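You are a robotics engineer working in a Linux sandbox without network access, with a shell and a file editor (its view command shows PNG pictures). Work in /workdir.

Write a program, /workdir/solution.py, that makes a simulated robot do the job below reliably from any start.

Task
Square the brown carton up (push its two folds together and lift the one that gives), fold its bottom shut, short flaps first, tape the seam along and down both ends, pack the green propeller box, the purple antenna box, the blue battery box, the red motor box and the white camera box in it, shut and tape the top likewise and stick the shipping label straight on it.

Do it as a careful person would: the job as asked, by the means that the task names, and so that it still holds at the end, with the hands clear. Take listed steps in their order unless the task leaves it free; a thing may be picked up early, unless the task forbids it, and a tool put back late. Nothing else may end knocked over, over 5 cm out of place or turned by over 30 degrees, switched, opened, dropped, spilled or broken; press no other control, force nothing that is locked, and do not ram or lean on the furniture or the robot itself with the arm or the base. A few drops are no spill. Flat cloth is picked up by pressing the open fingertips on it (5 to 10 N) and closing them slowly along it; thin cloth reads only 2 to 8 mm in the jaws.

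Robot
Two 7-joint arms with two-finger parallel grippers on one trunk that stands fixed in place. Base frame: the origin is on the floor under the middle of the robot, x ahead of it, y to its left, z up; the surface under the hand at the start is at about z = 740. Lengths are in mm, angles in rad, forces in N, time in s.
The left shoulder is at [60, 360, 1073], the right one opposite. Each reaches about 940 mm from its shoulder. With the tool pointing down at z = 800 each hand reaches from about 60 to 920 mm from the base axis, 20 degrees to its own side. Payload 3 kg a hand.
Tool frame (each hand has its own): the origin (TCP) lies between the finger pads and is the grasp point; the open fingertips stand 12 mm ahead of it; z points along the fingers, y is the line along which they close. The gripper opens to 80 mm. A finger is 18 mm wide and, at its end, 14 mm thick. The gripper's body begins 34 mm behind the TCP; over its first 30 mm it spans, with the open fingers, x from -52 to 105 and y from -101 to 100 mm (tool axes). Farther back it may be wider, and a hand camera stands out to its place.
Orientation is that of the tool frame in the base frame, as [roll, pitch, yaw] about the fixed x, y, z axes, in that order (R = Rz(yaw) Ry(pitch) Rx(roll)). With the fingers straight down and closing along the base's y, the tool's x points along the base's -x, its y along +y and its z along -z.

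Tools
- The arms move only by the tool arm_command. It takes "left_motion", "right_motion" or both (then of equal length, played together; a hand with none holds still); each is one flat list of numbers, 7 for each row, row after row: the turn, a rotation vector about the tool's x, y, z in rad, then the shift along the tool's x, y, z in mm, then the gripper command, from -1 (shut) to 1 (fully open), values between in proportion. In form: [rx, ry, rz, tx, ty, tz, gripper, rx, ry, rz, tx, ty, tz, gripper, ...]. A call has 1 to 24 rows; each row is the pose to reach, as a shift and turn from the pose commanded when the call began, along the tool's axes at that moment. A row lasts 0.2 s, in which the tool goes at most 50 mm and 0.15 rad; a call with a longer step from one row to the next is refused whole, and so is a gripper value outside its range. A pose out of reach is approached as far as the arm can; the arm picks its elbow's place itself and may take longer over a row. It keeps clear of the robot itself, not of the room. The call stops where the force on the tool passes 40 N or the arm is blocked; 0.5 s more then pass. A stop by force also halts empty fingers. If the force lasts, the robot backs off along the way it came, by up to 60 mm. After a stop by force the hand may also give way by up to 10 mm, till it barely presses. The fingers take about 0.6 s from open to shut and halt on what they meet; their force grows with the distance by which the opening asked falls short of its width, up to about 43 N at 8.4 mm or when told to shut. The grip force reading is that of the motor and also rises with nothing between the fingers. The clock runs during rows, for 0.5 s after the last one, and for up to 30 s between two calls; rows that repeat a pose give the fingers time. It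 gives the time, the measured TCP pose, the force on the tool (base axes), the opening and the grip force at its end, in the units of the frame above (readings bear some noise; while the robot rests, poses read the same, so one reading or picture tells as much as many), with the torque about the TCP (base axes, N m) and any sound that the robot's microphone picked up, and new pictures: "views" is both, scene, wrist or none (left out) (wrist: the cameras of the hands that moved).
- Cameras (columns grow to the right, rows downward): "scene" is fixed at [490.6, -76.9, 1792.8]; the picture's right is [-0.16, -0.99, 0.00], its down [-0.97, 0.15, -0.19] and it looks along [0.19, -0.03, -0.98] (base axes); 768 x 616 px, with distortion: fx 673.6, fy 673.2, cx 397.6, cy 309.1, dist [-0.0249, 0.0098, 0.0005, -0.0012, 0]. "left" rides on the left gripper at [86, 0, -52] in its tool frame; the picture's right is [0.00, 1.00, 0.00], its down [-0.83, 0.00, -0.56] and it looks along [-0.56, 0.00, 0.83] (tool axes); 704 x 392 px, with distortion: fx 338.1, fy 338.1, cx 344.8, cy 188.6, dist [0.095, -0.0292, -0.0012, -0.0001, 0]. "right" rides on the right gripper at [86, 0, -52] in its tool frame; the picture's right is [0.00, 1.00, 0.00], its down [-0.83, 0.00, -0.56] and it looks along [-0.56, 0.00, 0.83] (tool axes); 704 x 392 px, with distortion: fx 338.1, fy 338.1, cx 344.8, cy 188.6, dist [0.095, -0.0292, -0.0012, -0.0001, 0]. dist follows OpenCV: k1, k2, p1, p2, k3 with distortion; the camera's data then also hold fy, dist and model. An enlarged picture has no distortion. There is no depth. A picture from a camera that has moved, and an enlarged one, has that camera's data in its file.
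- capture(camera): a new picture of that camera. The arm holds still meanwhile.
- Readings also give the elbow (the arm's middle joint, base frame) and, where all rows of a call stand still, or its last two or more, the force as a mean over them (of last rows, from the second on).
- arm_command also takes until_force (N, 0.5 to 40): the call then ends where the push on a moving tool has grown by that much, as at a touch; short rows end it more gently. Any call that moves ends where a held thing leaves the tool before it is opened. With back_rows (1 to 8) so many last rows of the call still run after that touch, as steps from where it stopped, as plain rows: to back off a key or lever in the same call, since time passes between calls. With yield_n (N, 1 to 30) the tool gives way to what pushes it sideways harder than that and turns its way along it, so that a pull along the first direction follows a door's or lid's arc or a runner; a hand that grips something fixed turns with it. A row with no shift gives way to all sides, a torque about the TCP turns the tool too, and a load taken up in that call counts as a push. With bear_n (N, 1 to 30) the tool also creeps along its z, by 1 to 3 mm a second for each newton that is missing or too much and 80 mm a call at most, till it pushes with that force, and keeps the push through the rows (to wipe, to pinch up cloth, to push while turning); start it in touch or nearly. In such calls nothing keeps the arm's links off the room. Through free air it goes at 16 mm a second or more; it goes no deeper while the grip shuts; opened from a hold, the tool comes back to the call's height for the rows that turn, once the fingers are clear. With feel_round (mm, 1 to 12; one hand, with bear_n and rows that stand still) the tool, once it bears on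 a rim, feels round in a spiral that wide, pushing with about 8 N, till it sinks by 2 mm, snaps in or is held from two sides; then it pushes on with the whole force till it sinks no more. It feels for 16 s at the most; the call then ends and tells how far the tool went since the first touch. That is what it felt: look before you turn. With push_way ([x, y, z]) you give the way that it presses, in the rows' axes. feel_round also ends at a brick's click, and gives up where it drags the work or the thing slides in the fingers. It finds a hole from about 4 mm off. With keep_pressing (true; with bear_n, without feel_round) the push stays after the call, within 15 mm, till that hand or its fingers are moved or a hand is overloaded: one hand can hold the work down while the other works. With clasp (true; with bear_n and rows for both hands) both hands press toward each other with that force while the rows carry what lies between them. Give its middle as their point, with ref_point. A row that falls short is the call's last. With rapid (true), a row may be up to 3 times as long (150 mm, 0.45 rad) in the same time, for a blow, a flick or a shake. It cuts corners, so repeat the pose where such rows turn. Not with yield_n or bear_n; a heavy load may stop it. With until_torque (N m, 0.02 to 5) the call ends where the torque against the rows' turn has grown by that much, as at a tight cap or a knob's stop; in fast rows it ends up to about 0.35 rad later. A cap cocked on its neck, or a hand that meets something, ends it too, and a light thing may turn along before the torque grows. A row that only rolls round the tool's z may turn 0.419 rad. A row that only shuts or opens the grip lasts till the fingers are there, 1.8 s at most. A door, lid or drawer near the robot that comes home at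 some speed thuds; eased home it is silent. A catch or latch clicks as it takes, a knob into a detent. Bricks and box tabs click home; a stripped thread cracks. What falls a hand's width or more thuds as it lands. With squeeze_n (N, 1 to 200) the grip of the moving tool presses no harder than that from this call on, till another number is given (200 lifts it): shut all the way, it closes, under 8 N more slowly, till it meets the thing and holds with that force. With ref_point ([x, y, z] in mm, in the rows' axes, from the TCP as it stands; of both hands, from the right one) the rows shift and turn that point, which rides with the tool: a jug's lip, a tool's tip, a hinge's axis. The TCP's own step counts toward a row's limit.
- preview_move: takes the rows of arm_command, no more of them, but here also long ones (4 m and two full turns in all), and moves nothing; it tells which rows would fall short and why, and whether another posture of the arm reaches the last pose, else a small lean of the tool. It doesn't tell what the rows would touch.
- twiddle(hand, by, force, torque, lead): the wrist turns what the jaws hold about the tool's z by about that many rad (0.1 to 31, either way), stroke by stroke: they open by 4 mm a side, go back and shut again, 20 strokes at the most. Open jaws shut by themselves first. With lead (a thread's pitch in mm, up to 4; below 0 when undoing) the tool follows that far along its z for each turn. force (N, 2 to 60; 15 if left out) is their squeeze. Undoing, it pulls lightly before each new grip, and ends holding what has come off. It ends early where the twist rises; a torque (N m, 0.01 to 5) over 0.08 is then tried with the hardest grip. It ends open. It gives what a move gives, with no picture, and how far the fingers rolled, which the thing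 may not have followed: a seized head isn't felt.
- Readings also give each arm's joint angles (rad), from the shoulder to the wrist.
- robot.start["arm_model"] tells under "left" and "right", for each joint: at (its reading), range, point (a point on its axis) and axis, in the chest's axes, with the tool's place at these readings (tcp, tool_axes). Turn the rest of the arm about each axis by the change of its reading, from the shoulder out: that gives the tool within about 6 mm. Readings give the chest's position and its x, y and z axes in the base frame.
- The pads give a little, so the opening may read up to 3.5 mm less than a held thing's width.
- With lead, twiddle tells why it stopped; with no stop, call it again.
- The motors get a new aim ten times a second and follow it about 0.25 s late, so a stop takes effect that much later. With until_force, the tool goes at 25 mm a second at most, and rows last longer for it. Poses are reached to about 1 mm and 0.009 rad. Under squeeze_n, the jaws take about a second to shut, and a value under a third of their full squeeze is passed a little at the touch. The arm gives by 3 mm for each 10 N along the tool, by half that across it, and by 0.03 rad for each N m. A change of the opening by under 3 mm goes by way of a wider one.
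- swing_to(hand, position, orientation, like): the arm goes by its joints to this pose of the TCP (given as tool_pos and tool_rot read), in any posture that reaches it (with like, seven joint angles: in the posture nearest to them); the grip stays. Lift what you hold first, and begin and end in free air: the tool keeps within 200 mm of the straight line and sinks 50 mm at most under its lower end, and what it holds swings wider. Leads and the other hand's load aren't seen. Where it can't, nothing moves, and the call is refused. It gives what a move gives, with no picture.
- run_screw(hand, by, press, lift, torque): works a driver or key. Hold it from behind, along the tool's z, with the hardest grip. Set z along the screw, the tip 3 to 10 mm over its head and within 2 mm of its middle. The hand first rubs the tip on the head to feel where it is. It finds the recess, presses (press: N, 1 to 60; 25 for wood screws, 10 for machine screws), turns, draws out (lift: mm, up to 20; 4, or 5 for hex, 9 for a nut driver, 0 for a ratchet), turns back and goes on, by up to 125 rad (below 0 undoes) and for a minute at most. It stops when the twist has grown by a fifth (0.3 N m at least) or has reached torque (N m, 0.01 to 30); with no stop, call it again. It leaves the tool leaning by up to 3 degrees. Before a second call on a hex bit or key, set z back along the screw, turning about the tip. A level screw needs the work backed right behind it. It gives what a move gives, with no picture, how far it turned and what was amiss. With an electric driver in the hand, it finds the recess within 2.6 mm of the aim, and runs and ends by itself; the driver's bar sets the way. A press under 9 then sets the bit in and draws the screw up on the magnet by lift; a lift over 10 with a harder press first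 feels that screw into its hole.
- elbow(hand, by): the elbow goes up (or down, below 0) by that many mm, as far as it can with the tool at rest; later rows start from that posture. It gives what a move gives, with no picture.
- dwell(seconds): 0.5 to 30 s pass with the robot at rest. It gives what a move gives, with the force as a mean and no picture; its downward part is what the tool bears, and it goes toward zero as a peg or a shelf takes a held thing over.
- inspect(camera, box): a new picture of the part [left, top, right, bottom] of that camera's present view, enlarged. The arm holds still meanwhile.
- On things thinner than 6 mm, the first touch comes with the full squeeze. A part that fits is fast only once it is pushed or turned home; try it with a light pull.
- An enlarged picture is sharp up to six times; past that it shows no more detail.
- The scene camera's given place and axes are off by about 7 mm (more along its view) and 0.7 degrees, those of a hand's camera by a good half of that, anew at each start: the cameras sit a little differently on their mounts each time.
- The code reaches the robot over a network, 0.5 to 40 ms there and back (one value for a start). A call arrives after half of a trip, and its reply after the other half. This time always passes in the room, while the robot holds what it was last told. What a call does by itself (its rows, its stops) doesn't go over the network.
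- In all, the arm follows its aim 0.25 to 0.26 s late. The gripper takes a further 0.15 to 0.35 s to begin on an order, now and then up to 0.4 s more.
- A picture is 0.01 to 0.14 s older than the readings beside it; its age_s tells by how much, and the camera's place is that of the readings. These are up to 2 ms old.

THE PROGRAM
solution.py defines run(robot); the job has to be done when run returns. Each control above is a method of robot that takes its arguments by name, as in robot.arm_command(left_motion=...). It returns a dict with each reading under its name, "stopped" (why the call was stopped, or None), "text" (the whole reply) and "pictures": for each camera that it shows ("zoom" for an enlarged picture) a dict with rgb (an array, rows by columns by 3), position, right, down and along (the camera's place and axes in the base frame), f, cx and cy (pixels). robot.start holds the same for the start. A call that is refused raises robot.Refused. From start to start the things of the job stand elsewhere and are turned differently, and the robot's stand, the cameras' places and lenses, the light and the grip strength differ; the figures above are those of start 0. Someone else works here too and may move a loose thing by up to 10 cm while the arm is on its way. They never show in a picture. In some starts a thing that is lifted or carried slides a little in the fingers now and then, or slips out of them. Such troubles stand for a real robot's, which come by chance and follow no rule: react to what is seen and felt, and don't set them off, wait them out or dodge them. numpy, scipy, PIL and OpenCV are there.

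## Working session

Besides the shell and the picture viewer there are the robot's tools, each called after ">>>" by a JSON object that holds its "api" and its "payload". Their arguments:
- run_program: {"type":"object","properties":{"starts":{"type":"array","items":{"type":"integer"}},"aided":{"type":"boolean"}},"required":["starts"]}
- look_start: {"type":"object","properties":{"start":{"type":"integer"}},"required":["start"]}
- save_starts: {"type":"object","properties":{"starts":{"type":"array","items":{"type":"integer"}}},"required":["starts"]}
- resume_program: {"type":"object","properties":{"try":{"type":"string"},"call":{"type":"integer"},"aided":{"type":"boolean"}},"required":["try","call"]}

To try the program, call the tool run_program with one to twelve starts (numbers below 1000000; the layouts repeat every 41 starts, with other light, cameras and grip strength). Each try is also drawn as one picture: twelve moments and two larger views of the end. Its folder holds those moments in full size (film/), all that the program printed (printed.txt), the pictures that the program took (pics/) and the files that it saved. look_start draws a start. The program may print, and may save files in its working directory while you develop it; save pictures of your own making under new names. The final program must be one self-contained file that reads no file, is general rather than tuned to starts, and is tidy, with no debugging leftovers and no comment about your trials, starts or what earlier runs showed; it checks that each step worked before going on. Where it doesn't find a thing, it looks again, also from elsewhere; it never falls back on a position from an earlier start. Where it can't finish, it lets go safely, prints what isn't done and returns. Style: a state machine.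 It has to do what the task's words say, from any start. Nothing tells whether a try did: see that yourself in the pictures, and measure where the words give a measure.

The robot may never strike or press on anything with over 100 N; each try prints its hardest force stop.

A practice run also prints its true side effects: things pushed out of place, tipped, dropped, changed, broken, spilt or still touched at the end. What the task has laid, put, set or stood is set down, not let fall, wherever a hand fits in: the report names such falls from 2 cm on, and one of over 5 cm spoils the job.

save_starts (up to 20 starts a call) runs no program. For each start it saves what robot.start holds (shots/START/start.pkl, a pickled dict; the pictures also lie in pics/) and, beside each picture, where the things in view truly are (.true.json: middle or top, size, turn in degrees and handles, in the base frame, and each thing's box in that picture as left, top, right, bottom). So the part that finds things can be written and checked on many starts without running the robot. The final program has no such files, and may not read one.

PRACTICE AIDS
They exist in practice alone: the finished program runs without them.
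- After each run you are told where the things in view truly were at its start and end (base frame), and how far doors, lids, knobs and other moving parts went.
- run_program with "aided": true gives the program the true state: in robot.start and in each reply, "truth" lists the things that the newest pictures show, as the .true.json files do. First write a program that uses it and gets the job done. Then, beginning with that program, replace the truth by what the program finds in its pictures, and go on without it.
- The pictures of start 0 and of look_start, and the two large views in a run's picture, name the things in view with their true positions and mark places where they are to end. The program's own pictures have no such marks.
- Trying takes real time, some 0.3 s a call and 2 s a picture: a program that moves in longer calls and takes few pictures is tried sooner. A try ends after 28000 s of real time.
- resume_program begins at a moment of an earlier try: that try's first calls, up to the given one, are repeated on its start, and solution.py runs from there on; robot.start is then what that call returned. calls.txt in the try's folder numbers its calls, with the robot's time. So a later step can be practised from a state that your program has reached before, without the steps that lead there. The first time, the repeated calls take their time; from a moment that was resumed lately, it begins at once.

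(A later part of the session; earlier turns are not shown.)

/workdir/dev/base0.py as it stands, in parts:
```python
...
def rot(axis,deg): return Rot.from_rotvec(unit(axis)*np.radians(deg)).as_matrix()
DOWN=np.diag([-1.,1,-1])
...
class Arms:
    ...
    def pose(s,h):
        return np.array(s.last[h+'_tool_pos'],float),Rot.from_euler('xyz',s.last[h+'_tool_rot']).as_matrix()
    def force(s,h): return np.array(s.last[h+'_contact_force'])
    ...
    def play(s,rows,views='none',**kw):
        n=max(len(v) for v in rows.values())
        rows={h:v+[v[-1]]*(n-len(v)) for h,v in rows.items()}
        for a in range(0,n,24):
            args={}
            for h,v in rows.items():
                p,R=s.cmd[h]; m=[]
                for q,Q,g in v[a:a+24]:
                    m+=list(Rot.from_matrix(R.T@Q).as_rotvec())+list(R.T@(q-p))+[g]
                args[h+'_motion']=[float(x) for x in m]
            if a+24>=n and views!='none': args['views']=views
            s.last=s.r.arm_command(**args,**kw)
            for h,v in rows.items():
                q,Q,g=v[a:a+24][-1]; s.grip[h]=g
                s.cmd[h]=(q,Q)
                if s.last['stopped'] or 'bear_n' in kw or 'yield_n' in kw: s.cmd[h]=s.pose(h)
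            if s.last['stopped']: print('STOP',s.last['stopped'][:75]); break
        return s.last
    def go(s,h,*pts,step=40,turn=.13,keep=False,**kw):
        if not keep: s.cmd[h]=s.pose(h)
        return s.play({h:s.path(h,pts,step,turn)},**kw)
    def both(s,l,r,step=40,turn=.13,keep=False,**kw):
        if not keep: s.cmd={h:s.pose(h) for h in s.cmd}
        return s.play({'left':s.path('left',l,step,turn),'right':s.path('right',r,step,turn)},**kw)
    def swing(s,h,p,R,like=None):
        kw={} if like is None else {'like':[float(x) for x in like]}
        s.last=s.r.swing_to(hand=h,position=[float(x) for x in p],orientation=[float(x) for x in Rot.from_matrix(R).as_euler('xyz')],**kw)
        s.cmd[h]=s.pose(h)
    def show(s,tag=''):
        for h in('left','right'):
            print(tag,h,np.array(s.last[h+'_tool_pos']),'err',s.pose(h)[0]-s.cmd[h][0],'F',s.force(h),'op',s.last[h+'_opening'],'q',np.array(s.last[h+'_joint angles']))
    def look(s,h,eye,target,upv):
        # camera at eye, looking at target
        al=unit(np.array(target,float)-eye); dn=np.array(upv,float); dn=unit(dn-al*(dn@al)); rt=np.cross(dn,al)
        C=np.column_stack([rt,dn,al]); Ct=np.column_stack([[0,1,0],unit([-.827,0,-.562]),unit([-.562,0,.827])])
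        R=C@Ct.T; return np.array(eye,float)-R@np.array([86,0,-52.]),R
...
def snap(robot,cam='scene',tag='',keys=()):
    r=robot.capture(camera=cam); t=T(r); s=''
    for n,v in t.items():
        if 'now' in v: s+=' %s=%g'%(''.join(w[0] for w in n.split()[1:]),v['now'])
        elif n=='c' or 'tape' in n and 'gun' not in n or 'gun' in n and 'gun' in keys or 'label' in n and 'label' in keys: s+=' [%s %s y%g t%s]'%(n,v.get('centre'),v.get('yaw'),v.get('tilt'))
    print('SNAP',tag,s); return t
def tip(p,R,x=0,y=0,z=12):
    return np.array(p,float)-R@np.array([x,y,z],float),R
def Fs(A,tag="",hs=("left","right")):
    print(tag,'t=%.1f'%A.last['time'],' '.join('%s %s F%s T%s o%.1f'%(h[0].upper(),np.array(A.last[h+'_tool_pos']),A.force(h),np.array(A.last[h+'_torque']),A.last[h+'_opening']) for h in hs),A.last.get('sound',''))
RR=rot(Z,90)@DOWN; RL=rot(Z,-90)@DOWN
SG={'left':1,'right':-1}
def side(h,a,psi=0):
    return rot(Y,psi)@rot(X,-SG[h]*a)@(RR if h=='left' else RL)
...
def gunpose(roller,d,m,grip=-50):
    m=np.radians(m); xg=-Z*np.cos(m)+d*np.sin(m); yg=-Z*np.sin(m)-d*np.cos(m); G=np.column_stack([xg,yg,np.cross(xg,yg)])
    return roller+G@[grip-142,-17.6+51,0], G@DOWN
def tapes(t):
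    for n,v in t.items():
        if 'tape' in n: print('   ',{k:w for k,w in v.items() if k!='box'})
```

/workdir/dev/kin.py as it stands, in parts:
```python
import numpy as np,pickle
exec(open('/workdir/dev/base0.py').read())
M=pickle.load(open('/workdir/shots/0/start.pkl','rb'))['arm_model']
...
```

View /workdir/runs/023_start21/film.png

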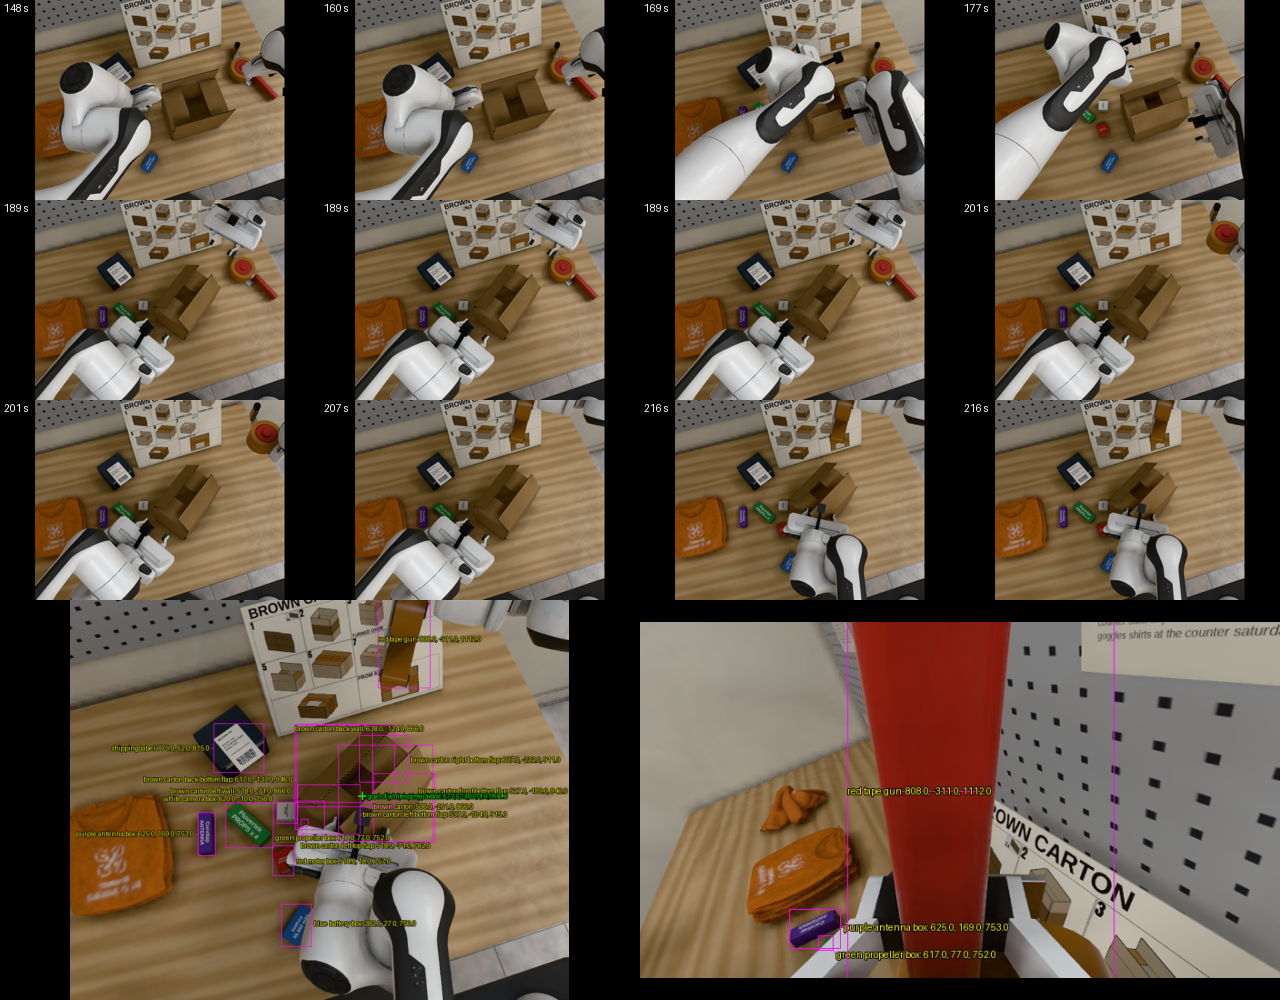

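```bash
cd /workdir; sed -n 80,90p runs/022_start21/calls.txt; python3 - <<'E'
s=open('/workdir/dev/base0.py').read()
s=s.replace("""                s.cmd[h]=(q,Q)
""","""                s.cmd[h]=(q,Q)
                e=np.linalg.norm(s.pose(h)[0]-q)
                if e>12 and not s.last['stopped']: print('SHORT',h,round(e),np.array(s.last[h+'_joint angles']),s.last['text'][:200].replace('\\n',' '))
""")
open('/workdir/dev/base0.py','w').write(s)
E
cat >> dev/base0.py <<'E'
def ccentre(t):
    v=t['c inside']; return np.array([v['top'][0],v['top'][1],0.]),v['yaw']
def yawop(A,c0,c1,top,reach=76.8,lift=6):
    def P(c,a,z,op): W=rot(Z,a); return c+W@[-reach,0,0]+Z*z,W@RR,op
    z=top-13
    A.go('left',P(c0,0,z+80,50)); A.go('left',P(c0,0,z+35,50)); A.go('left',P(c0,0,z,50),step=15)
    A.go('left',*[P(c0,0,z,0)]*4,keep=True); Fs(A,'grip')
    A.go('left',*[P(c0+(c1-c0)*t,-90*t,z+lift,0) for t in np.linspace(0,1,19)],P(c1,-90,z,0),keep=True); Fs(A,'set'); snap(A.r)
    A.go('left',*[P(c1,-90,z,40)]*4,P(c1,-90,z+80,40),keep=True)
def longs(A,c,W,hz):
    def P(h,th,r,off=0,up=0,a=65):
        s=SG[h]; t=np.radians(th)
        d=np.array([0,-s*np.sin(t),np.cos(t)]); n=np.array([0,s*np.cos(t),np.sin(t)])
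        return tip(c+Z*(hz+up)+W@(Y*s*76.8+d*r+n*(1.8+off)),W@side(h,a),-9)+(6,)
    def to(seq,**kw):
        A.both([P('left',*q) for q in seq],[P('right',*q) for q in seq],**kw); Fs(A,str(seq[-1])); t=snap(A.r); return t
    to([(0,45,70,90),(0,45,30)])
    to([(0,45,15)])
    to([(t,45) for t in range(0,91,10)],keep=True,step=15)
    to([(70,45),(45,45),(30,45,15),(0,45,60,60)],keep=True)
def getgun(A,gc,yaw):
    G=rot(Z,yaw); g=np.array([*gc,769.])+G@[-50,-17.6,0]
    A.swing('right',g+[0,0,200],G@DOWN,like=[-.1,.2,0,2.2,0,.8,0])
    A.go('right',(g+[0,0,60],G@DOWN,60)); A.go('right',(g+[0,0,15],G@DOWN,60)); A.go('right',(g,G@DOWN,60))
    A.go('right',*[(g,G@DOWN,0)]*5,keep=True)
    A.go('right',(g+[0,0,280],G@DOWN),keep=True,step=30)
E
cat > dev/e8.py <<'E'
def run(robot):
    A=Arms(robot); Fs(A)
    yawop(A,np.array([519.5,-192,0]),np.array([560,-170,0.]),993)
    c,yaw=ccentre(snap(robot)); print(c,yaw); W=rot(Z,(yaw+90)%180-90)
    longs(A,c,W,917)
    c,yaw=ccentre(snap(robot)); print(c,yaw); W=rot(Z,(yaw+90)%180-90); d=-W@X; c[2]=917
    A.go('right',(A.pose('right')[0]+[0,-50,60],None))
    getgun(A,(625,-505),19)
    A.go('right',gunpose(c-d*170+Z*90,d,15)); A.show(); t=snap(robot); tapes(t)
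    def H(z,op=80,s=80): return tip(c+d*s+Z*z,W@DOWN)+(op,)
    A.go('left',H(110));A.go('left',H(60)); A.show()
    for z in (40,25,12,5,2,0,-1):
        A.go('left',H(z),keep=True,step=8); Fs(A,z); 
        if z<6: snap(robot)
E
cat dev/base0.py dev/e8.py > solution.py
```

```text
80 155.3 s capture
81 156.1 s arm_command
82 156.1 s capture
83 160.1 s arm_command
84 160.1 s capture
85 163.9 s arm_command
86 163.9 s capture
87 165.0 s arm_command
88 165.1 s capture
89 165.8 s arm_command
90 165.9 s capture
```

>>> {"api": "resume_program", "payload": {"try": "runs/022_start21", "call": 84, "aided": true}}

```text
start 21: the program ran to its end; ended at 214 s after 39 calls; force stops 0; side effects: order back bottom is still touched; order front bottom is still touched; order gun is still touched; picture: runs/024_start21/film.png
truly, at the start (base frame, mm): brown carton middle [638.0, -160.0, 742.0], turned -90.0 degrees; green propeller box middle [617.0, 77.0, 752.0], turned 122.0 degrees; brown carton inside top [593.0, -160.0, 818.0], turned -90.0 degrees; purple antenna box middle [625.0, 169.0, 753.0], turned 80.0 degrees; blue battery box middle [382.0, 27.0, 756.0], turned -137.0 degrees; red motor box middle [518.0, 18.0, 757.0], turned -85.0 degrees; white camera box middle [620.0, -10.0, 756.0], turned -17.0 degrees; shipping label middle [775.0, 52.0, 815.0], turned -67.0 degrees; brown carton back wall middle [639.0, -310.0, 751.0], turned to 178.0 degrees (shut 90.0, open 0.0); brown carton back bottom flap middle [550.0, -310.0, 751.0], turned to 0.0 degrees (shut 90.0, open 0.0); brown carton back top flap middle [728.0, -309.0, 751.0], turned to 0.0 degrees (shut 90.0, open 0.0); folded orange t-shirt middle [635.0, 353.0, 792.0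], turned -90.0 degrees; brown carton front bottom flap middle [549.0, -160.0, 742.0], turned to 0.0 degrees (shut 90.0, open 0.0); brown carton left wall middle [638.0, -130.0, 748.0], turned to 2.0 degrees (shut 90.0, open 0.0); red tape gun middle [625.0, -505.0, 769.0], turned 19.0 degrees; brown carton left bottom flap middle [553.0, -130.0, 748.0], turned to 0.0 degrees (shut 90.0, open 0.0)
truly, at the end (base frame, mm): brown carton middle [557.0, -87.0, 866.0], turned -180.0 degrees; green propeller box middle [617.0, 77.0, 752.0], turned 122.0 degrees; brown carton inside top [557.0, -164.0, 911.0], turned -180.0 degrees; purple antenna box middle [625.0, 169.0, 753.0], turned 80.0 degrees; blue battery box middle [382.0, 27.0, 756.0], turned -137.0 degrees; red motor box middle [518.0, 18.0, 757.0], turned -85.0 degrees; white camera box middle [620.0, -10.0, 756.0], turned -17.0 degrees; shipping label middle [775.0, 52.0, 815.0], turned -67.0 degrees; brown carton right bottom flap middle [486.0, -165.0, 911.0], turned to 93.8 degrees (shut 90.0, open 0.0); brown carton right wall middle [448.0, -164.0, 866.0], turned to 87.6 degrees (shut 90.0, open 0.0); red tape gun middle [813.0, -164.0, 1135.0], turned 179.0 degrees; brown carton back bottom flap middle [551.0, -203.0, 922.0], turned to 82.3 degrees (shut 90.0, open 0.0); brown carton front bottom flap middle [557.0, -125.0, 921.0], turned to 83.5 degrees (shut 90.0, open 0.0); brown carton back wall middle [552.0, -240.0, 866.0], turned to 92.4 degrees (shut 90.0, open 0.0); brown carton left bottom flap middle [623.0, -162.0, 913.0], turned to 89.5 degrees (shut 90.0, open 0.0); brown carton right top flap middle [448.0, -164.0, 781.0], turned to -0.0 degrees (shut 90.0, open 0.0)
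truly, parts that move: brown carton back wall turns from 90 (shut) to 0 (open) degrees: 178 at the start, 90 to 178 on the way, 92.4 at the end; brown carton back bottom flap turns from 90 (shut) to 0 (open) degrees: 0 at the start, 0 to 84.9 on the way, 82.3 at the end; brown carton back top flap turns from 90 (shut) to 0 (open) degrees: 0 at the start, 0 to 0 on the way, 0 at the end; brown carton front bottom flap turns from 90 (shut) to 0 (open) degrees: 0 at the start, -0.1 to 90.2 on the way, 83.5 at the end; brown carton left wall turns from 90 (shut) to 0 (open) degrees: 2 at the start, 2 to 90 on the way, 87.7 at the end; brown carton left bottom flap turns from 90 (shut) to 0 (open) degrees: 0 at the start, 0 to 160.5 on the way, 89.5 at the end; brown carton right bottom flap turns from 90 (shut) to 0 (open) degrees: 73.2 at the start, 73.2 to 172 on the way, 93.8 at the end; brown carton right wall turns from 90 (shut) to 0 (open) degrees: 89.9 at the start, 87.4 to 90 on the way, 87.6 at the end
 
SNAP   [c [557.0, -87.0, 866.0] y-180 t90] fbf=44.8 bbf=41.2 bw=92.3 lbf=88.5 rbf=93.8 lw=87.7 rw=87.7 ftf=1.7
SNAP   [c [557.0, -87.0, 866.0] y-180 t90] fbf=44.8 bbf=41.2 bw=92.3 lbf=88.5 rbf=93.8 lw=87.7 rw=87.7 ftf=1.7
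[ 558. -164.    0.] -180.0
 left [ 556.   -19.2 1028.9] err [-1.    2.13 -6.33] F [0.8 0.5 0.3] op 6.3 q [ 1.45  0.35 -1.07  2.15  1.72  1.2   0.94]
 right [ 808.1 -163.4 1186.2] err [-1.86  0.6   2.39] F [-0.5  0.  -4.4] op 21.6 q [-0.28  0.78  0.46  1.15  1.29  1.43  1.52]
SNAP   [c [557.0, -87.0, 866.0] y-180 t90] fbf=44.8 lbf=88.5 rbf=93.8 bbf=41.2 lw=87.7 rw=87.7 ftf=1.7
    {'name': 'red tape gun', 'centre': [813.0, -164.0, 1134.0], 'size': [307.0, 125.0, 58.0], 'yaw': 179.0, 'tilt': 90, 'foot_top_z': [970.0, 1299.0], 'handles': [[819.0, -164.0, 1229.0]]}
 left [ 480.3 -164.7  989.2] err [ 2.3 -0.7  0.2] F [-0.8 -0.2  0.2] op 79.8 q [ 1.72  0.75 -1.07  1.62  0.7   1.2   0.5 ]
 right [ 807.9 -163.7 1186.5] err [-2.06  0.3   2.69] F [-0.2  0.  -3.2] op 21.6 q [-0.28  0.78  0.46  1.15  1.28  1.43  1.52]
40 t=208.4 L [ 479.4 -165.5  969.9] F[ 0.3 -0.8  1.7] T[-0.01  0.02  0.01] o79.9 R [ 807.9 -163.7 1186.5] F[-0.1  0.9 -3.2] T[-0.01  0.03 -0.01] o21.6 
25 t=209.4 L [ 479.  -165.3  956.1] F[0.9 0.3 4.5] T[-0.01 -0.05  0.02] o79.8 R [ 807.8 -163.7 1186.5] F[ 0.4 -0.9 -4.4] T[-0.01  0.04  0.01] o21.6 
12 t=210.3 L [ 478.6 -165.1  945.8] F[-0.5  0.4  8.7] T[-0.06 -0.01 -0.02] o79.7 R [ 807.8 -163.7 1186.6] F[-0.3  0.  -4. ] T[ 0.   -0.01  0.02] o21.6 
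5 t=211.1 L [ 478.5 -165.3  940.7] F[ 0.2  0.3 10.7] T[-0.04  0.01  0.02] o79.1 R [ 807.7 -163.7 1186.6] F[ 0.4 -0.4 -3.7] T[-0.03  0.01  0.02] o21.6 
SNAP   [c [557.0, -87.0, 866.0] y-180 t90] rbf=93.8 rw=87.6 bbf=74.1 fbf=76.1 bw=92.4 lbf=89.3 rtf=-0
2 t=211.9 L [ 478.4 -164.8  938.9] F[-0.5  0.2 12.4] T[-0.01  0.03 -0.01] o79.0 R [ 807.7 -163.7 1186.6] F[ 0.5  0.7 -4.8] T[0.03 0.02 0.02] o21.6 
SNAP   [c [557.0, -87.0, 866.0] y-180 t90] rbf=93.8 rw=87.6 bbf=77 fbf=78.6 bw=92.4 lbf=89.4 rtf=-0
0 t=212.7 L [ 478.6 -164.7  937.4] F[-0.6  0.6 12.3] T[-0.06  0.02 -0.03] o78.8 R [ 807.7 -163.6 1186.6] F[ 0.3 -0.1 -3.6] T[-0.04  0.02  0.03] o21.6 
SNAP   [c [557.0, -87.0, 866.0] y-180 t90] rbf=93.8 rw=87.6 bbf=79.4 fbf=80.8 bw=92.4 lbf=89.5 rtf=-0
-1 t=213.5 L [ 478.6 -165.   935.4] F[-1.8  0.8 12.9] T[-0.02  0.01  0.  ] o78.8 R [ 807.7 -163.7 1186.7] F[ 0.5 -0.6 -4.4] T[0.02 0.01 0.03] o21.6 
SNAP   [c [557.0, -87.0, 866.0] y-180 t90] rbf=93.8 rw=87.6 bbf=82.3 fbf=83.5 bw=92.4 lbf=89.5 rtf=-0
```

```bash
cd /workdir; cut -c1-200 runs/024_start21/printed.txt | head -18; tail -1 runs/024_start21/calls.txt
```

```text
 t=160.1 L [ 517.1   12.9 1036.6] F[-0.2 -0.6  0. ] T[-0.01  0.   -0.02] o80.0 R [ 517.7 -401.8 1032. ] F[ 0.1 -0.3  0. ] T[-0.03 -0.01 -0.02] o80.1 
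grip t=169.8 L [ 442.9 -189.7  978.3] F[-0.7  0.3 -0.5] T[ 0.    0.02 -0.02] o3.1 R [ 517.3 -401.8 1032.1] F[-0.2 -0.5  0. ] T[-0.01 -0.01 -0.06] o80.1 
set t=174.5 L [558.9 -91.4 979.4] F[ 0.3  0.  -0.3] T[ 0.02 -0.05 -0.02] o3.1 R [ 517.3 -401.8 1032.2] F[ 0.3  0.6 -0.3] T[-0.05 -0.03 -0.01] o80.1 
SNAP   [c [557.0, -91.0, 868.0] y-179 t90] fbf=-0.1 lbf=87.2 rbf=93.8 bbf=0.4 lw=87.4 rw=87.4 bw=92.6 ftf=0.4
SNAP   [c [557.0, -90.0, 866.0] y-180 t90] fbf=0 lbf=87.2 bbf=0.4 rbf=93.8 lw=87.5 bw=92.5 rw=87.5 ftf=0.4
[ 557. -167.    0.] -180.0
(0, 45, 30) t=181.1 L [554.9 -53.6 975.9] F[ 0.6 -0.6 -0.6] T[0.   0.01 0.01] o6.2 R [ 555.8 -283.9  975.7] F[ 0.2 -0.2 -0.4] T[0.02 0.   0.02] o6.2 
SNAP   [c [557.0, -90.0, 866.0] y-180 t90] fbf=0 bbf=0.4 bw=92.5 lbf=87.2 rbf=93.8 lw=87.5 rw=87.5 ftf=0.4
(0, 45, 15) t=181.9 L [557.3 -67.1 974.1] F[0.2 0.3 0.2] T[0.03 0.02 0.  ] o6.2 R [ 556.5 -267.2  974.6] F[ 0.1 -0.6 -0.2] T[-0.01  0.02 -0.02] o6.2 
SNAP   [c [557.0, -90.0, 866.0] y-180 t90] fbf=0 bbf=0.4 bw=92.5 lbf=87.2 rbf=93.8 lw=87.5 rw=87.5 ftf=0.4
(90, 45) t=184.7 L [ 556.7 -126.1  931.8] F[0.  1.2 5.7] T[-0.01  0.    0.01] o6.2 R [ 558.1 -206.   935.9] F[-0.1 -1.9  5.9] T[-0.04 -0.01  0.  ] o6.2 
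SNAP   [c [558.0, -88.0, 866.0] y-180 t90] fbf=90.2 bbf=84.9 bw=92.2 lbf=89.9 rbf=93.8 lw=87.8 rw=87.8 ftf=4.2
(0, 45, 60, 60) t=186.6 L [ 555.3  -19.6 1029. ] F[-0.1  0.  -0.7] T[-0.03 -0.05 -0.04] o6.3 R [ 558.3 -311.6 1038.3] F[0.4 0.4 0.5] T[-0.06  0.01 -0.01] o6.2 
SNAP   [c [557.0, -87.0, 866.0] y-180 t90] fbf=44.8 bbf=41.2 bw=92.3 lbf=88.5 rbf=93.8 lw=87.7 rw=87.7 ftf=1.7
SNAP   [c [557.0, -87.0, 866.0] y-180 t90] fbf=44.8 bbf=41.2 bw=92.3 lbf=88.5 rbf=93.8 lw=87.7 rw=87.7 ftf=1.7
[ 558. -164.    0.] -180.0
 left [ 556.   -19.2 1028.9] err [-1.    2.13 -6.33] F [0.8 0.5 0.3] op 6.3 q [ 1.45  0.35 -1.07  2.15  1.72  1.2   0.94]
 right [ 808.1 -163.4 1186.2] err [-1.86  0.6   2.39] F [-0.5  0.  -4.4] op 21.6 q [-0.28  0.78  0.46  1.15  1.29  1.43  1.52]
123 213.5 s capture
```

View /workdir/runs/024_start21/film.png

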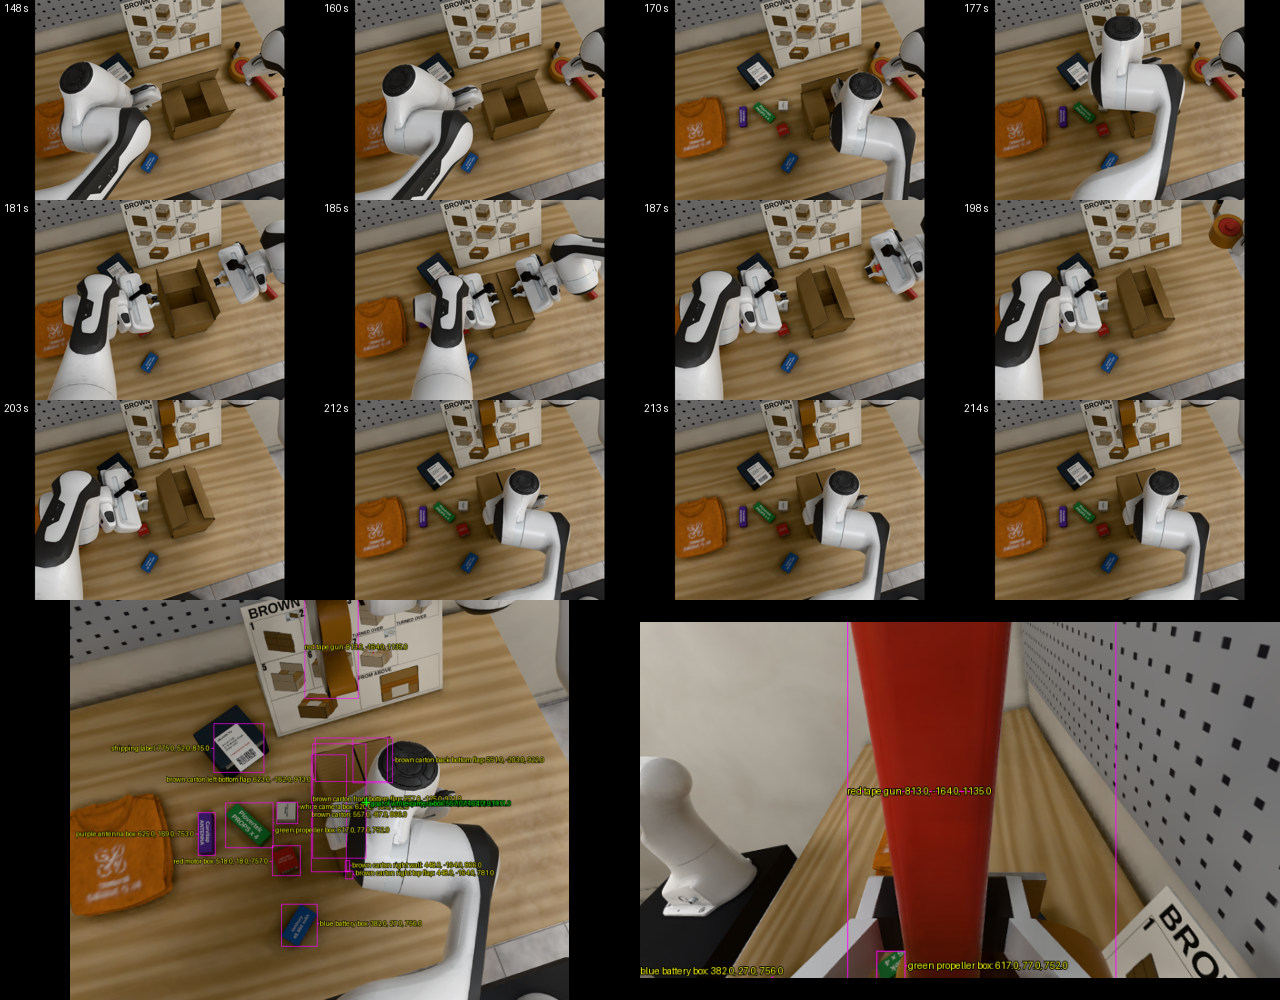

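```bash
cd /workdir; cat > dev/e9.py <<'E'
def run(robot):
    A=Arms(robot); Fs(A)
    c=np.array([554.5,-164,919.]); d=-X
    p,R=A.pose('left'); A.go('left',(p-[0,0,13],R),step=4); Fs(A); snap(robot)
    def G(*seq,**kw):
        A.go('right',*[gunpose(c+d*a+Z*b,d,m) for a,b,m in seq],**kw); Fs(A,str(seq[-1]),['right'])
    G((-140,40,15),(-140,-45,15)); G((-130,-45,15))
    a=-130
    while a<-110:
        a+=2; G((a,-45,15),keep=True)
        if A.force('right')[0]>2.5: break
    t=snap(robot); tapes(t); print(A.last['text'])
    for b in (-35,-25,-15,-5): G((a,b,15),keep=True,step=5)
    t=snap(robot); tapes(t)
    r=-108.6-a
    for an in (30,60,90): G((-108.6-r*np.cos(np.radians(an)),r*np.sin(np.radians(an))-2,15),keep=True,step=4)
    for s in (-90,-70,-50,-30,-10): G((s,r-2,15),keep=True,step=8)
    t=snap(robot); tapes(t)
    p,R=A.pose('left'); A.go('left',(p+[0,0,30],R),step=5); t=snap(robot); Fs(A)
    A.go('left',(p+[0,30,100],R)); 
    A.go('left',A.look('left',c+[40,230,60],c+[40,0,0],-Z)); robot.capture(camera='left'); t=snap(robot); tapes(t)
    A.go('left',A.look('left',c+[190,170,30],c+[90,0,-10],-Z)); robot.capture(camera='left')
E
cat dev/base0.py dev/e9.py > solution.py
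```

```text
(no output)
```

>>> {"api": "resume_program", "payload": {"try": "runs/024_start21", "call": 123, "aided": true}}

```text
start 21: the program ran to its end; ended at 246 s after 37 calls; force stops 0; side effects: none; picture: runs/025_start21/film.png
truly, at the start (base frame, mm): brown carton middle [638.0, -160.0, 742.0], turned -90.0 degrees; green propeller box middle [617.0, 77.0, 752.0], turned 122.0 degrees; brown carton inside top [593.0, -160.0, 818.0], turned -90.0 degrees; purple antenna box middle [625.0, 169.0, 753.0], turned 80.0 degrees; blue battery box middle [382.0, 27.0, 756.0], turned -137.0 degrees; red motor box middle [518.0, 18.0, 757.0], turned -85.0 degrees; white camera box middle [620.0, -10.0, 756.0], turned -17.0 degrees; shipping label middle [775.0, 52.0, 815.0], turned -67.0 degrees; brown carton back wall middle [639.0, -310.0, 751.0], turned to 178.0 degrees (shut 90.0, open 0.0); brown carton back bottom flap middle [550.0, -310.0, 751.0], turned to 0.0 degrees (shut 90.0, open 0.0); brown carton back top flap middle [728.0, -309.0, 751.0], turned to 0.0 degrees (shut 90.0, open 0.0); folded orange t-shirt middle [635.0, 353.0, 792.0], turned -90.0 degrees; brown carton front bottom flap middle [549.0, -160.0, 742.0], turned to 0.0 degrees (shut 90.0, open 0.0); brown carton left wall middle [638.0, -130.0, 748.0], turned to 2.0 degrees (shut 90.0, open 0.0); red tape gun middle [625.0, -505.0, 769.0], turned 19.0 degrees; brown carton left bottom flap middle [553.0, -130.0, 748.0], turned to 0.0 degrees (shut 90.0, open 0.0)
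truly, at the end (base frame, mm): brown carton middle [559.0, -86.0, 866.0], turned 180.0 degrees; green propeller box middle [617.0, 77.0, 752.0], turned 122.0 degrees; brown carton inside top [559.0, -162.0, 911.0], turned 180.0 degrees; purple antenna box middle [625.0, 169.0, 753.0], turned 80.0 degrees; blue battery box middle [382.0, 27.0, 756.0], turned -137.0 degrees; red motor box middle [518.0, 18.0, 757.0], turned -85.0 degrees; white camera box middle [620.0, -10.0, 756.0], turned -17.0 degrees; shipping label middle [806.0, 36.0, 815.0], turned -68.0 degrees; brown carton left wall middle [662.0, -163.0, 866.0], turned to 87.5 degrees (shut 90.0, open 0.0); brown carton left bottom flap middle [624.0, -161.0, 914.0], turned to 88.8 degrees (shut 90.0, open 0.0); brown carton front bottom flap middle [559.0, -116.0, 940.0], turned to 53.3 degrees (shut 90.0, open 0.0); brown carton left top flap middle [662.0, -163.0, 782.0], turned to 0.1 degrees (shut 90.0, open 0.0); brown carton front top flap middle [559.0, -87.0, 778.0], turned to 1.7 degrees (shut 90.0, open 0.0); brown carton back bottom flap middle [552.0, -208.0, 940.0], turned to 53.3 degrees (shut 90.0, open 0.0); red tape gun middle [841.0, -162.0, 824.0], turned 168.0 degrees; brown carton right bottom flap middle [487.0, -164.0, 911.0], turned to 93.7 degrees (shut 90.0, open 0.0)
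truly, parts that move: brown carton back wall turns from 90 (shut) to 0 (open) degrees: 178 at the start, 90.3 to 178 on the way, 92.5 at the end; brown carton back bottom flap turns from 90 (shut) to 0 (open) degrees: 0 at the start, 0 to 90.4 on the way, 53.3 at the end; brown carton back top flap turns from 90 (shut) to 0 (open) degrees: 0 at the start, 0 to 1.9 on the way, 0.6 at the end; brown carton front bottom flap turns from 90 (shut) to 0 (open) degrees: 0 at the start, 0 to 90.4 on the way, 53.3 at the end; brown carton left wall turns from 90 (shut) to 0 (open) degrees: 2 at the start, 2 to 89.7 on the way, 87.5 at the end; brown carton left bottom flap turns from 90 (shut) to 0 (open) degrees: 0 at the start, 0 to 90.7 on the way, 88.8 at the end; brown carton right bottom flap turns from 90 (shut) to 0 (open) degrees: 94 at the start, 93.7 to 94 on the way, 93.7 at the end; brown carton right wall turns from 90 (shut) to 0 (open) degrees: 89.7 at the start, 87.4 to 89.7 on the way, 87.5 at the end
 1.391, 1.203]
right_elbow: [320.0, -418.1, 1262.9]
right joints allow a turn about the tool's z of: [0.873, -4.887]
chest position: [-0.7, 0.3, 1073.1]
chest axes: [[1.0, 0.0, 0.0007], [0.0, 1.0, -0.0002], [-0.0007, 0.0002, 1.0]]
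(-110, -35, 15) t=226.2 R [ 746.7 -162.4 1060.8] F[ 0.2 -0.5 -0.4] T[ 0.02 -0.02  0.01] o22.6 
(-110, -25, 15) t=227.1 R [ 745.8 -162.2 1071.2] F[ 0.3 -0.8 -0.6] T[-0.01 -0.03  0.03] o22.6 
(-110, -15, 15) t=228.0 R [ 746.3 -162.  1080.9] F[0.1 0.5 0.7] T[0.   0.   0.03] o22.6 
(-110, -5, 15) t=229.0 R [ 747.4 -162.5 1090.3] F[0.5 0.3 0. ] T[-0.01 -0.01  0.01] o22.6 
SNAP   [c [559.0, -88.0, 866.0] y-180 t90] rbf=93.8 rw=87.5 bbf=90.4 fbf=90.4 bw=92.5 lbf=90.7 rtf=-0 btf=1.8
(np.float64(-109.81243556529822), np.float64(-1.2999999999999972), 15) t=229.8 R [ 747.3 -162.5 1093.4] F[-0.2  0.3 -0.4] T[ 0.02 -0.02 -0.03] o22.6 
(np.float64(-109.3), np.float64(-0.787564434701781), 15) t=230.5 R [ 746.5 -162.5 1094.3] F[-0.7  0.5  0.1] T[ 0.02 -0.01  0.01] o22.6 
(np.float64(-108.6), np.float64(-0.5999999999999943), 15) t=231.2 R [ 746.5 -162.5 1094.1] F[0.4 0.2 0.3] T[-0.01 -0.01 -0.01] o22.6 
(-90, -0.5999999999999943, 15) t=232.4 R [ 725.3 -161.1 1093.7] F[ 0.3  0.1 -0.8] T[ 0.05  0.02 -0.01] o22.6 
(-70, -0.5999999999999943, 15) t=233.7 R [ 706.6 -161.4 1095.2] F[0.9 0.  0.3] T[ 0.01  0.01 -0.01] o22.6 
(-50, -0.5999999999999943, 15) t=234.8 R [ 687.8 -160.9 1095.1] F[-0.1 -0.9 -0.7] T[-0.02 -0.02  0.02] o22.6 
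(-30, -0.5999999999999943, 15) t=235.9 R [ 667.8 -162.9 1095.1] F[ 0.4 -0.3 -0.6] T[-0.01  0.    0.01] o22.6 
(-10, -0.5999999999999943, 15) t=237.2 R [ 645.8 -162.4 1095.4] F[-0.8  0.4 -0.5] T[ 0.01 -0.02  0.  ] o22.6 
SNAP   [c [559.0, -88.0, 866.0] y-180 t90] rbf=93.8 rw=87.5 bbf=90.4 fbf=90.3 bw=92.5 lbf=90.7 rtf=-0 btf=1.7
SHORT left 15 [ 1.72  0.81 -1.04  1.66  0.76  1.13  0.46] time: 239.0 left_tool_pos: [478.2, -163.0, 945.4] left_tool_rot: [-3.14, 0.0, 3.14] left_contact_force: [1.5, -0.3, 2.4] left_torque: [0.01, 0.02, -0.03] left_opening: 80.1 left_grasp_force: 0.4 left_
SNAP   [c [558.0, -87.0, 867.0] y-180 t90] rbf=93.8 rw=87.5 bbf=69.1 fbf=68.7 bw=92.5 lbf=89.1 rtf=-0 btf=0.6
 t=239.0 L [ 478.2 -163.   945.4] F[ 1.5 -0.3  2.4] T[ 0.01  0.02 -0.03] o80.1 R [ 646.3 -162.6 1094.8] F[0.6 0.2 0.7] T[0.01 0.01 0.04] o22.6 
SNAP   [c [559.0, -86.0, 866.0] y180 t90] fbf=53.3 lbf=88.8 ftf=1.7 lw=87.5 rbf=93.7 bbf=53.3 ltf=0.1 rw=87.5 bw=92.5
STOP stopped in row 5 (left hand): the arm was blocked (hand on something outsid
```

```bash
cd /workdir; cut -c1-200 runs/025_start21/printed.txt | head -40; cat runs/025_start21/calls.txt | tail -42 | tr '\n' ';'; ls runs/025_start21/pics/*.png
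```

```text
 t=213.2 L [ 478.8 -165.2  934.9] F[-2.3  0.2 13.2] T[-0.04  0.01  0.  ] o79.0 R [ 807.5 -163.4 1186.8] F[-0.4  0.1 -4.8] T[-0.02 -0.01  0.  ] o22.1 
 t=214.5 L [ 478.7 -166.2  930.5] F[-4.6  0.6 33.1] T[0.33 0.06 0.05] o78.6 R [ 807.1 -163.3 1187.2] F[-0.9  0.2 -3.2] T[-0.01  0.   -0.02] o22.1 
SNAP   [c [558.0, -89.0, 866.0] y-180 t90] rbf=93.8 rw=87.5 bbf=90.3 fbf=90.3 bw=92.5 lbf=90 rtf=-0
(-140, -45, 15) t=216.9 R [ 775.  -165.1 1052.4] F[-1.4  0.4 -1. ] T[-0.02 -0.01  0.01] o22.6 
(-130, -45, 15) t=217.7 R [ 766.6 -163.9 1051.4] F[-0.1 -0.8 -0.3] T[ 0.04 -0.01 -0.03] o22.6 
(-128, -45, 15) t=218.4 R [ 765.3 -163.4 1050.3] F[ 0.1 -0.3 -0.3] T[-0.06  0.02 -0.02] o22.6 
(-126, -45, 15) t=219.2 R [ 762.2 -163.4 1050.6] F[0.4 0.3 0.6] T[-0.01 -0.05 -0.03] o22.6 
(-124, -45, 15) t=219.9 R [ 759.5 -162.8 1050. ] F[-0.4  0.8  0. ] T[ 0.01  0.03 -0.02] o22.6 
(-122, -45, 15) t=220.6 R [ 758.  -162.2 1049.6] F[-0.6  0.1  0.2] T[ 0.01 -0.03  0.04] o22.6 
(-120, -45, 15) t=221.4 R [ 755.7 -162.7 1050.1] F[ 0.4  0.3 -0.2] T[-0.03  0.   -0.02] o22.6 
(-118, -45, 15) t=222.1 R [ 754.2 -162.5 1049.7] F[0.9 0.9 0.5] T[-0.02 -0.02 -0.01] o22.6 
(-116, -45, 15) t=223.0 R [ 752.7 -163.  1050.1] F[ 0.7 -0.2  0.3] T[-0.02 -0.04 -0.01] o22.6 
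(-114, -45, 15) t=223.7 R [ 751.2 -162.5 1049.6] F[-0.5  0.3  0. ] T[-0.05  0.    0.  ] o22.6 
(-112, -45, 15) t=224.4 R [ 749.5 -162.2 1050.1] F[-1.2 -0.9 -0.5] T[ 0.01  0.   -0.04] o22.6 
(-110, -45, 15) t=225.2 R [ 746.7 -161.2 1050.4] F[-0.3  0.7 -0.1] T[ 0.04  0.02 -0.01] o22.6 
SNAP   [c [558.0, -88.0, 866.0] y-180 t90] rbf=93.8 rw=87.5 bbf=90.4 fbf=90.3 bw=92.5 lbf=90.6 rtf=-0 btf=1.8
time: 225.2
left_tool_pos: [478.8, -166.0, 930.5]
left_tool_rot: [-3.14, 0.003, 3.138]
left_contact_force: [-3.8, -0.1, 31.8]
left_torque: [0.39, 0.08, 0.02]
left_opening: 78.2
left_grasp_force: 0.1
left_joint angles: [1.7, 0.822, -1.009, 1.658, 0.766, 1.103, 0.464]
left_elbow: [97.6, 92.3, 1255.7]
right_tool_pos: [746.7, -161.2, 1050.4]
right_tool_rot: [-1.585, -1.307, 0.007]
right_contact_force: [-0.3, 0.7, -0.1]
right_torque: [0.04, 0.02, -0.01]
right_opening: 22.6
right_grasp_force: 0.1
right_joint angles: [-0.344, 0.714, 0.445, 1.559, 1.344, 1.391, 1.203]
right_elbow: [320.0, -418.1, 1262.9]
right joints allow a turn about the tool's z of: [0.873, -4.887]
chest position: [-0.7, 0.3, 1073.1]
chest axes: [[1.0, 0.0, 0.0007], [0.0, 1.0, -0.0002], [-0.0007, 0.0002, 1.0]]
(-110, -35, 15) t=226.2 R [ 746.7 -162.4 1060.8] F[ 0.2 -0.5 -0.4] T[ 0.02 -0.02  0.01] o22.6 
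(-110, -25, 15) t=227.1 R [ 745.8 -162.2 1071.2] F[ 0.3 -0.8 -0.6] T[-0.01 -0.03  0.03] o22.6 
(-110, -15, 15) t=228.0 R [ 746.3 -162.  1080.9] F[0.1 0.5 0.7] T[0.   0.   0.03] o22.6 
(-110, -5, 15) t=229.0 R [ 747.4 -162.5 1090.3] F[0.5 0.3 0. ] T[-0.01 -0.01  0.01] o22.6 
119 211.6 s capture;120 212.3 s arm_command;121 212.4 s capture;122 213.1 s arm_command;123 213.2 s capture;124 214.5 s arm_command;125 214.6 s capture;126 216.9 s arm_command;127 217.7 s arm_command;128 218.4 s arm_command;129 219.2 s arm_command;130 219.9 s arm_command;131 220.6 s arm_command;132 221.4 s arm_command;133 222.1 s arm_command;134 223.0 s arm_command;135 223.7 s arm_command;136 224.4 s arm_command;137 225.2 s arm_command;138 225.2 s capture;139 226.2 s arm_command;140 227.1 s arm_command;141 228.0 s arm_command;142 229.0 s arm_command;143 229.0 s capture;144 229.8 s arm_command;145 230.5 s arm_command;146 231.2 s arm_command;147 232.4 s arm_command;148 233.7 s arm_command;149 234.8 s arm_command;150 235.9 s arm_command;151 237.2 s arm_command;152 237.2 s capture;153 239.0 s arm_command;154 239.1 s capture;155 240.2 s arm_command;156 244.3 s arm_command;157 244.4 s capture;158 244.4 s capture;159 246.0 s arm_command;160 246.0 s capture;runs/025_start21/pics/155_scene.png
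runs/025_start21/pics/157_scene.png
runs/025_start21/pics/170_scene.png
runs/025_start21/pics/175_scene.png
runs/025_start21/pics/184_scene.png
runs/025_start21/pics/186_scene.png
runs/025_start21/pics/189_left.png
runs/025_start21/pics/190_scene.png
runs/025_start21/pics/192_left.png
```

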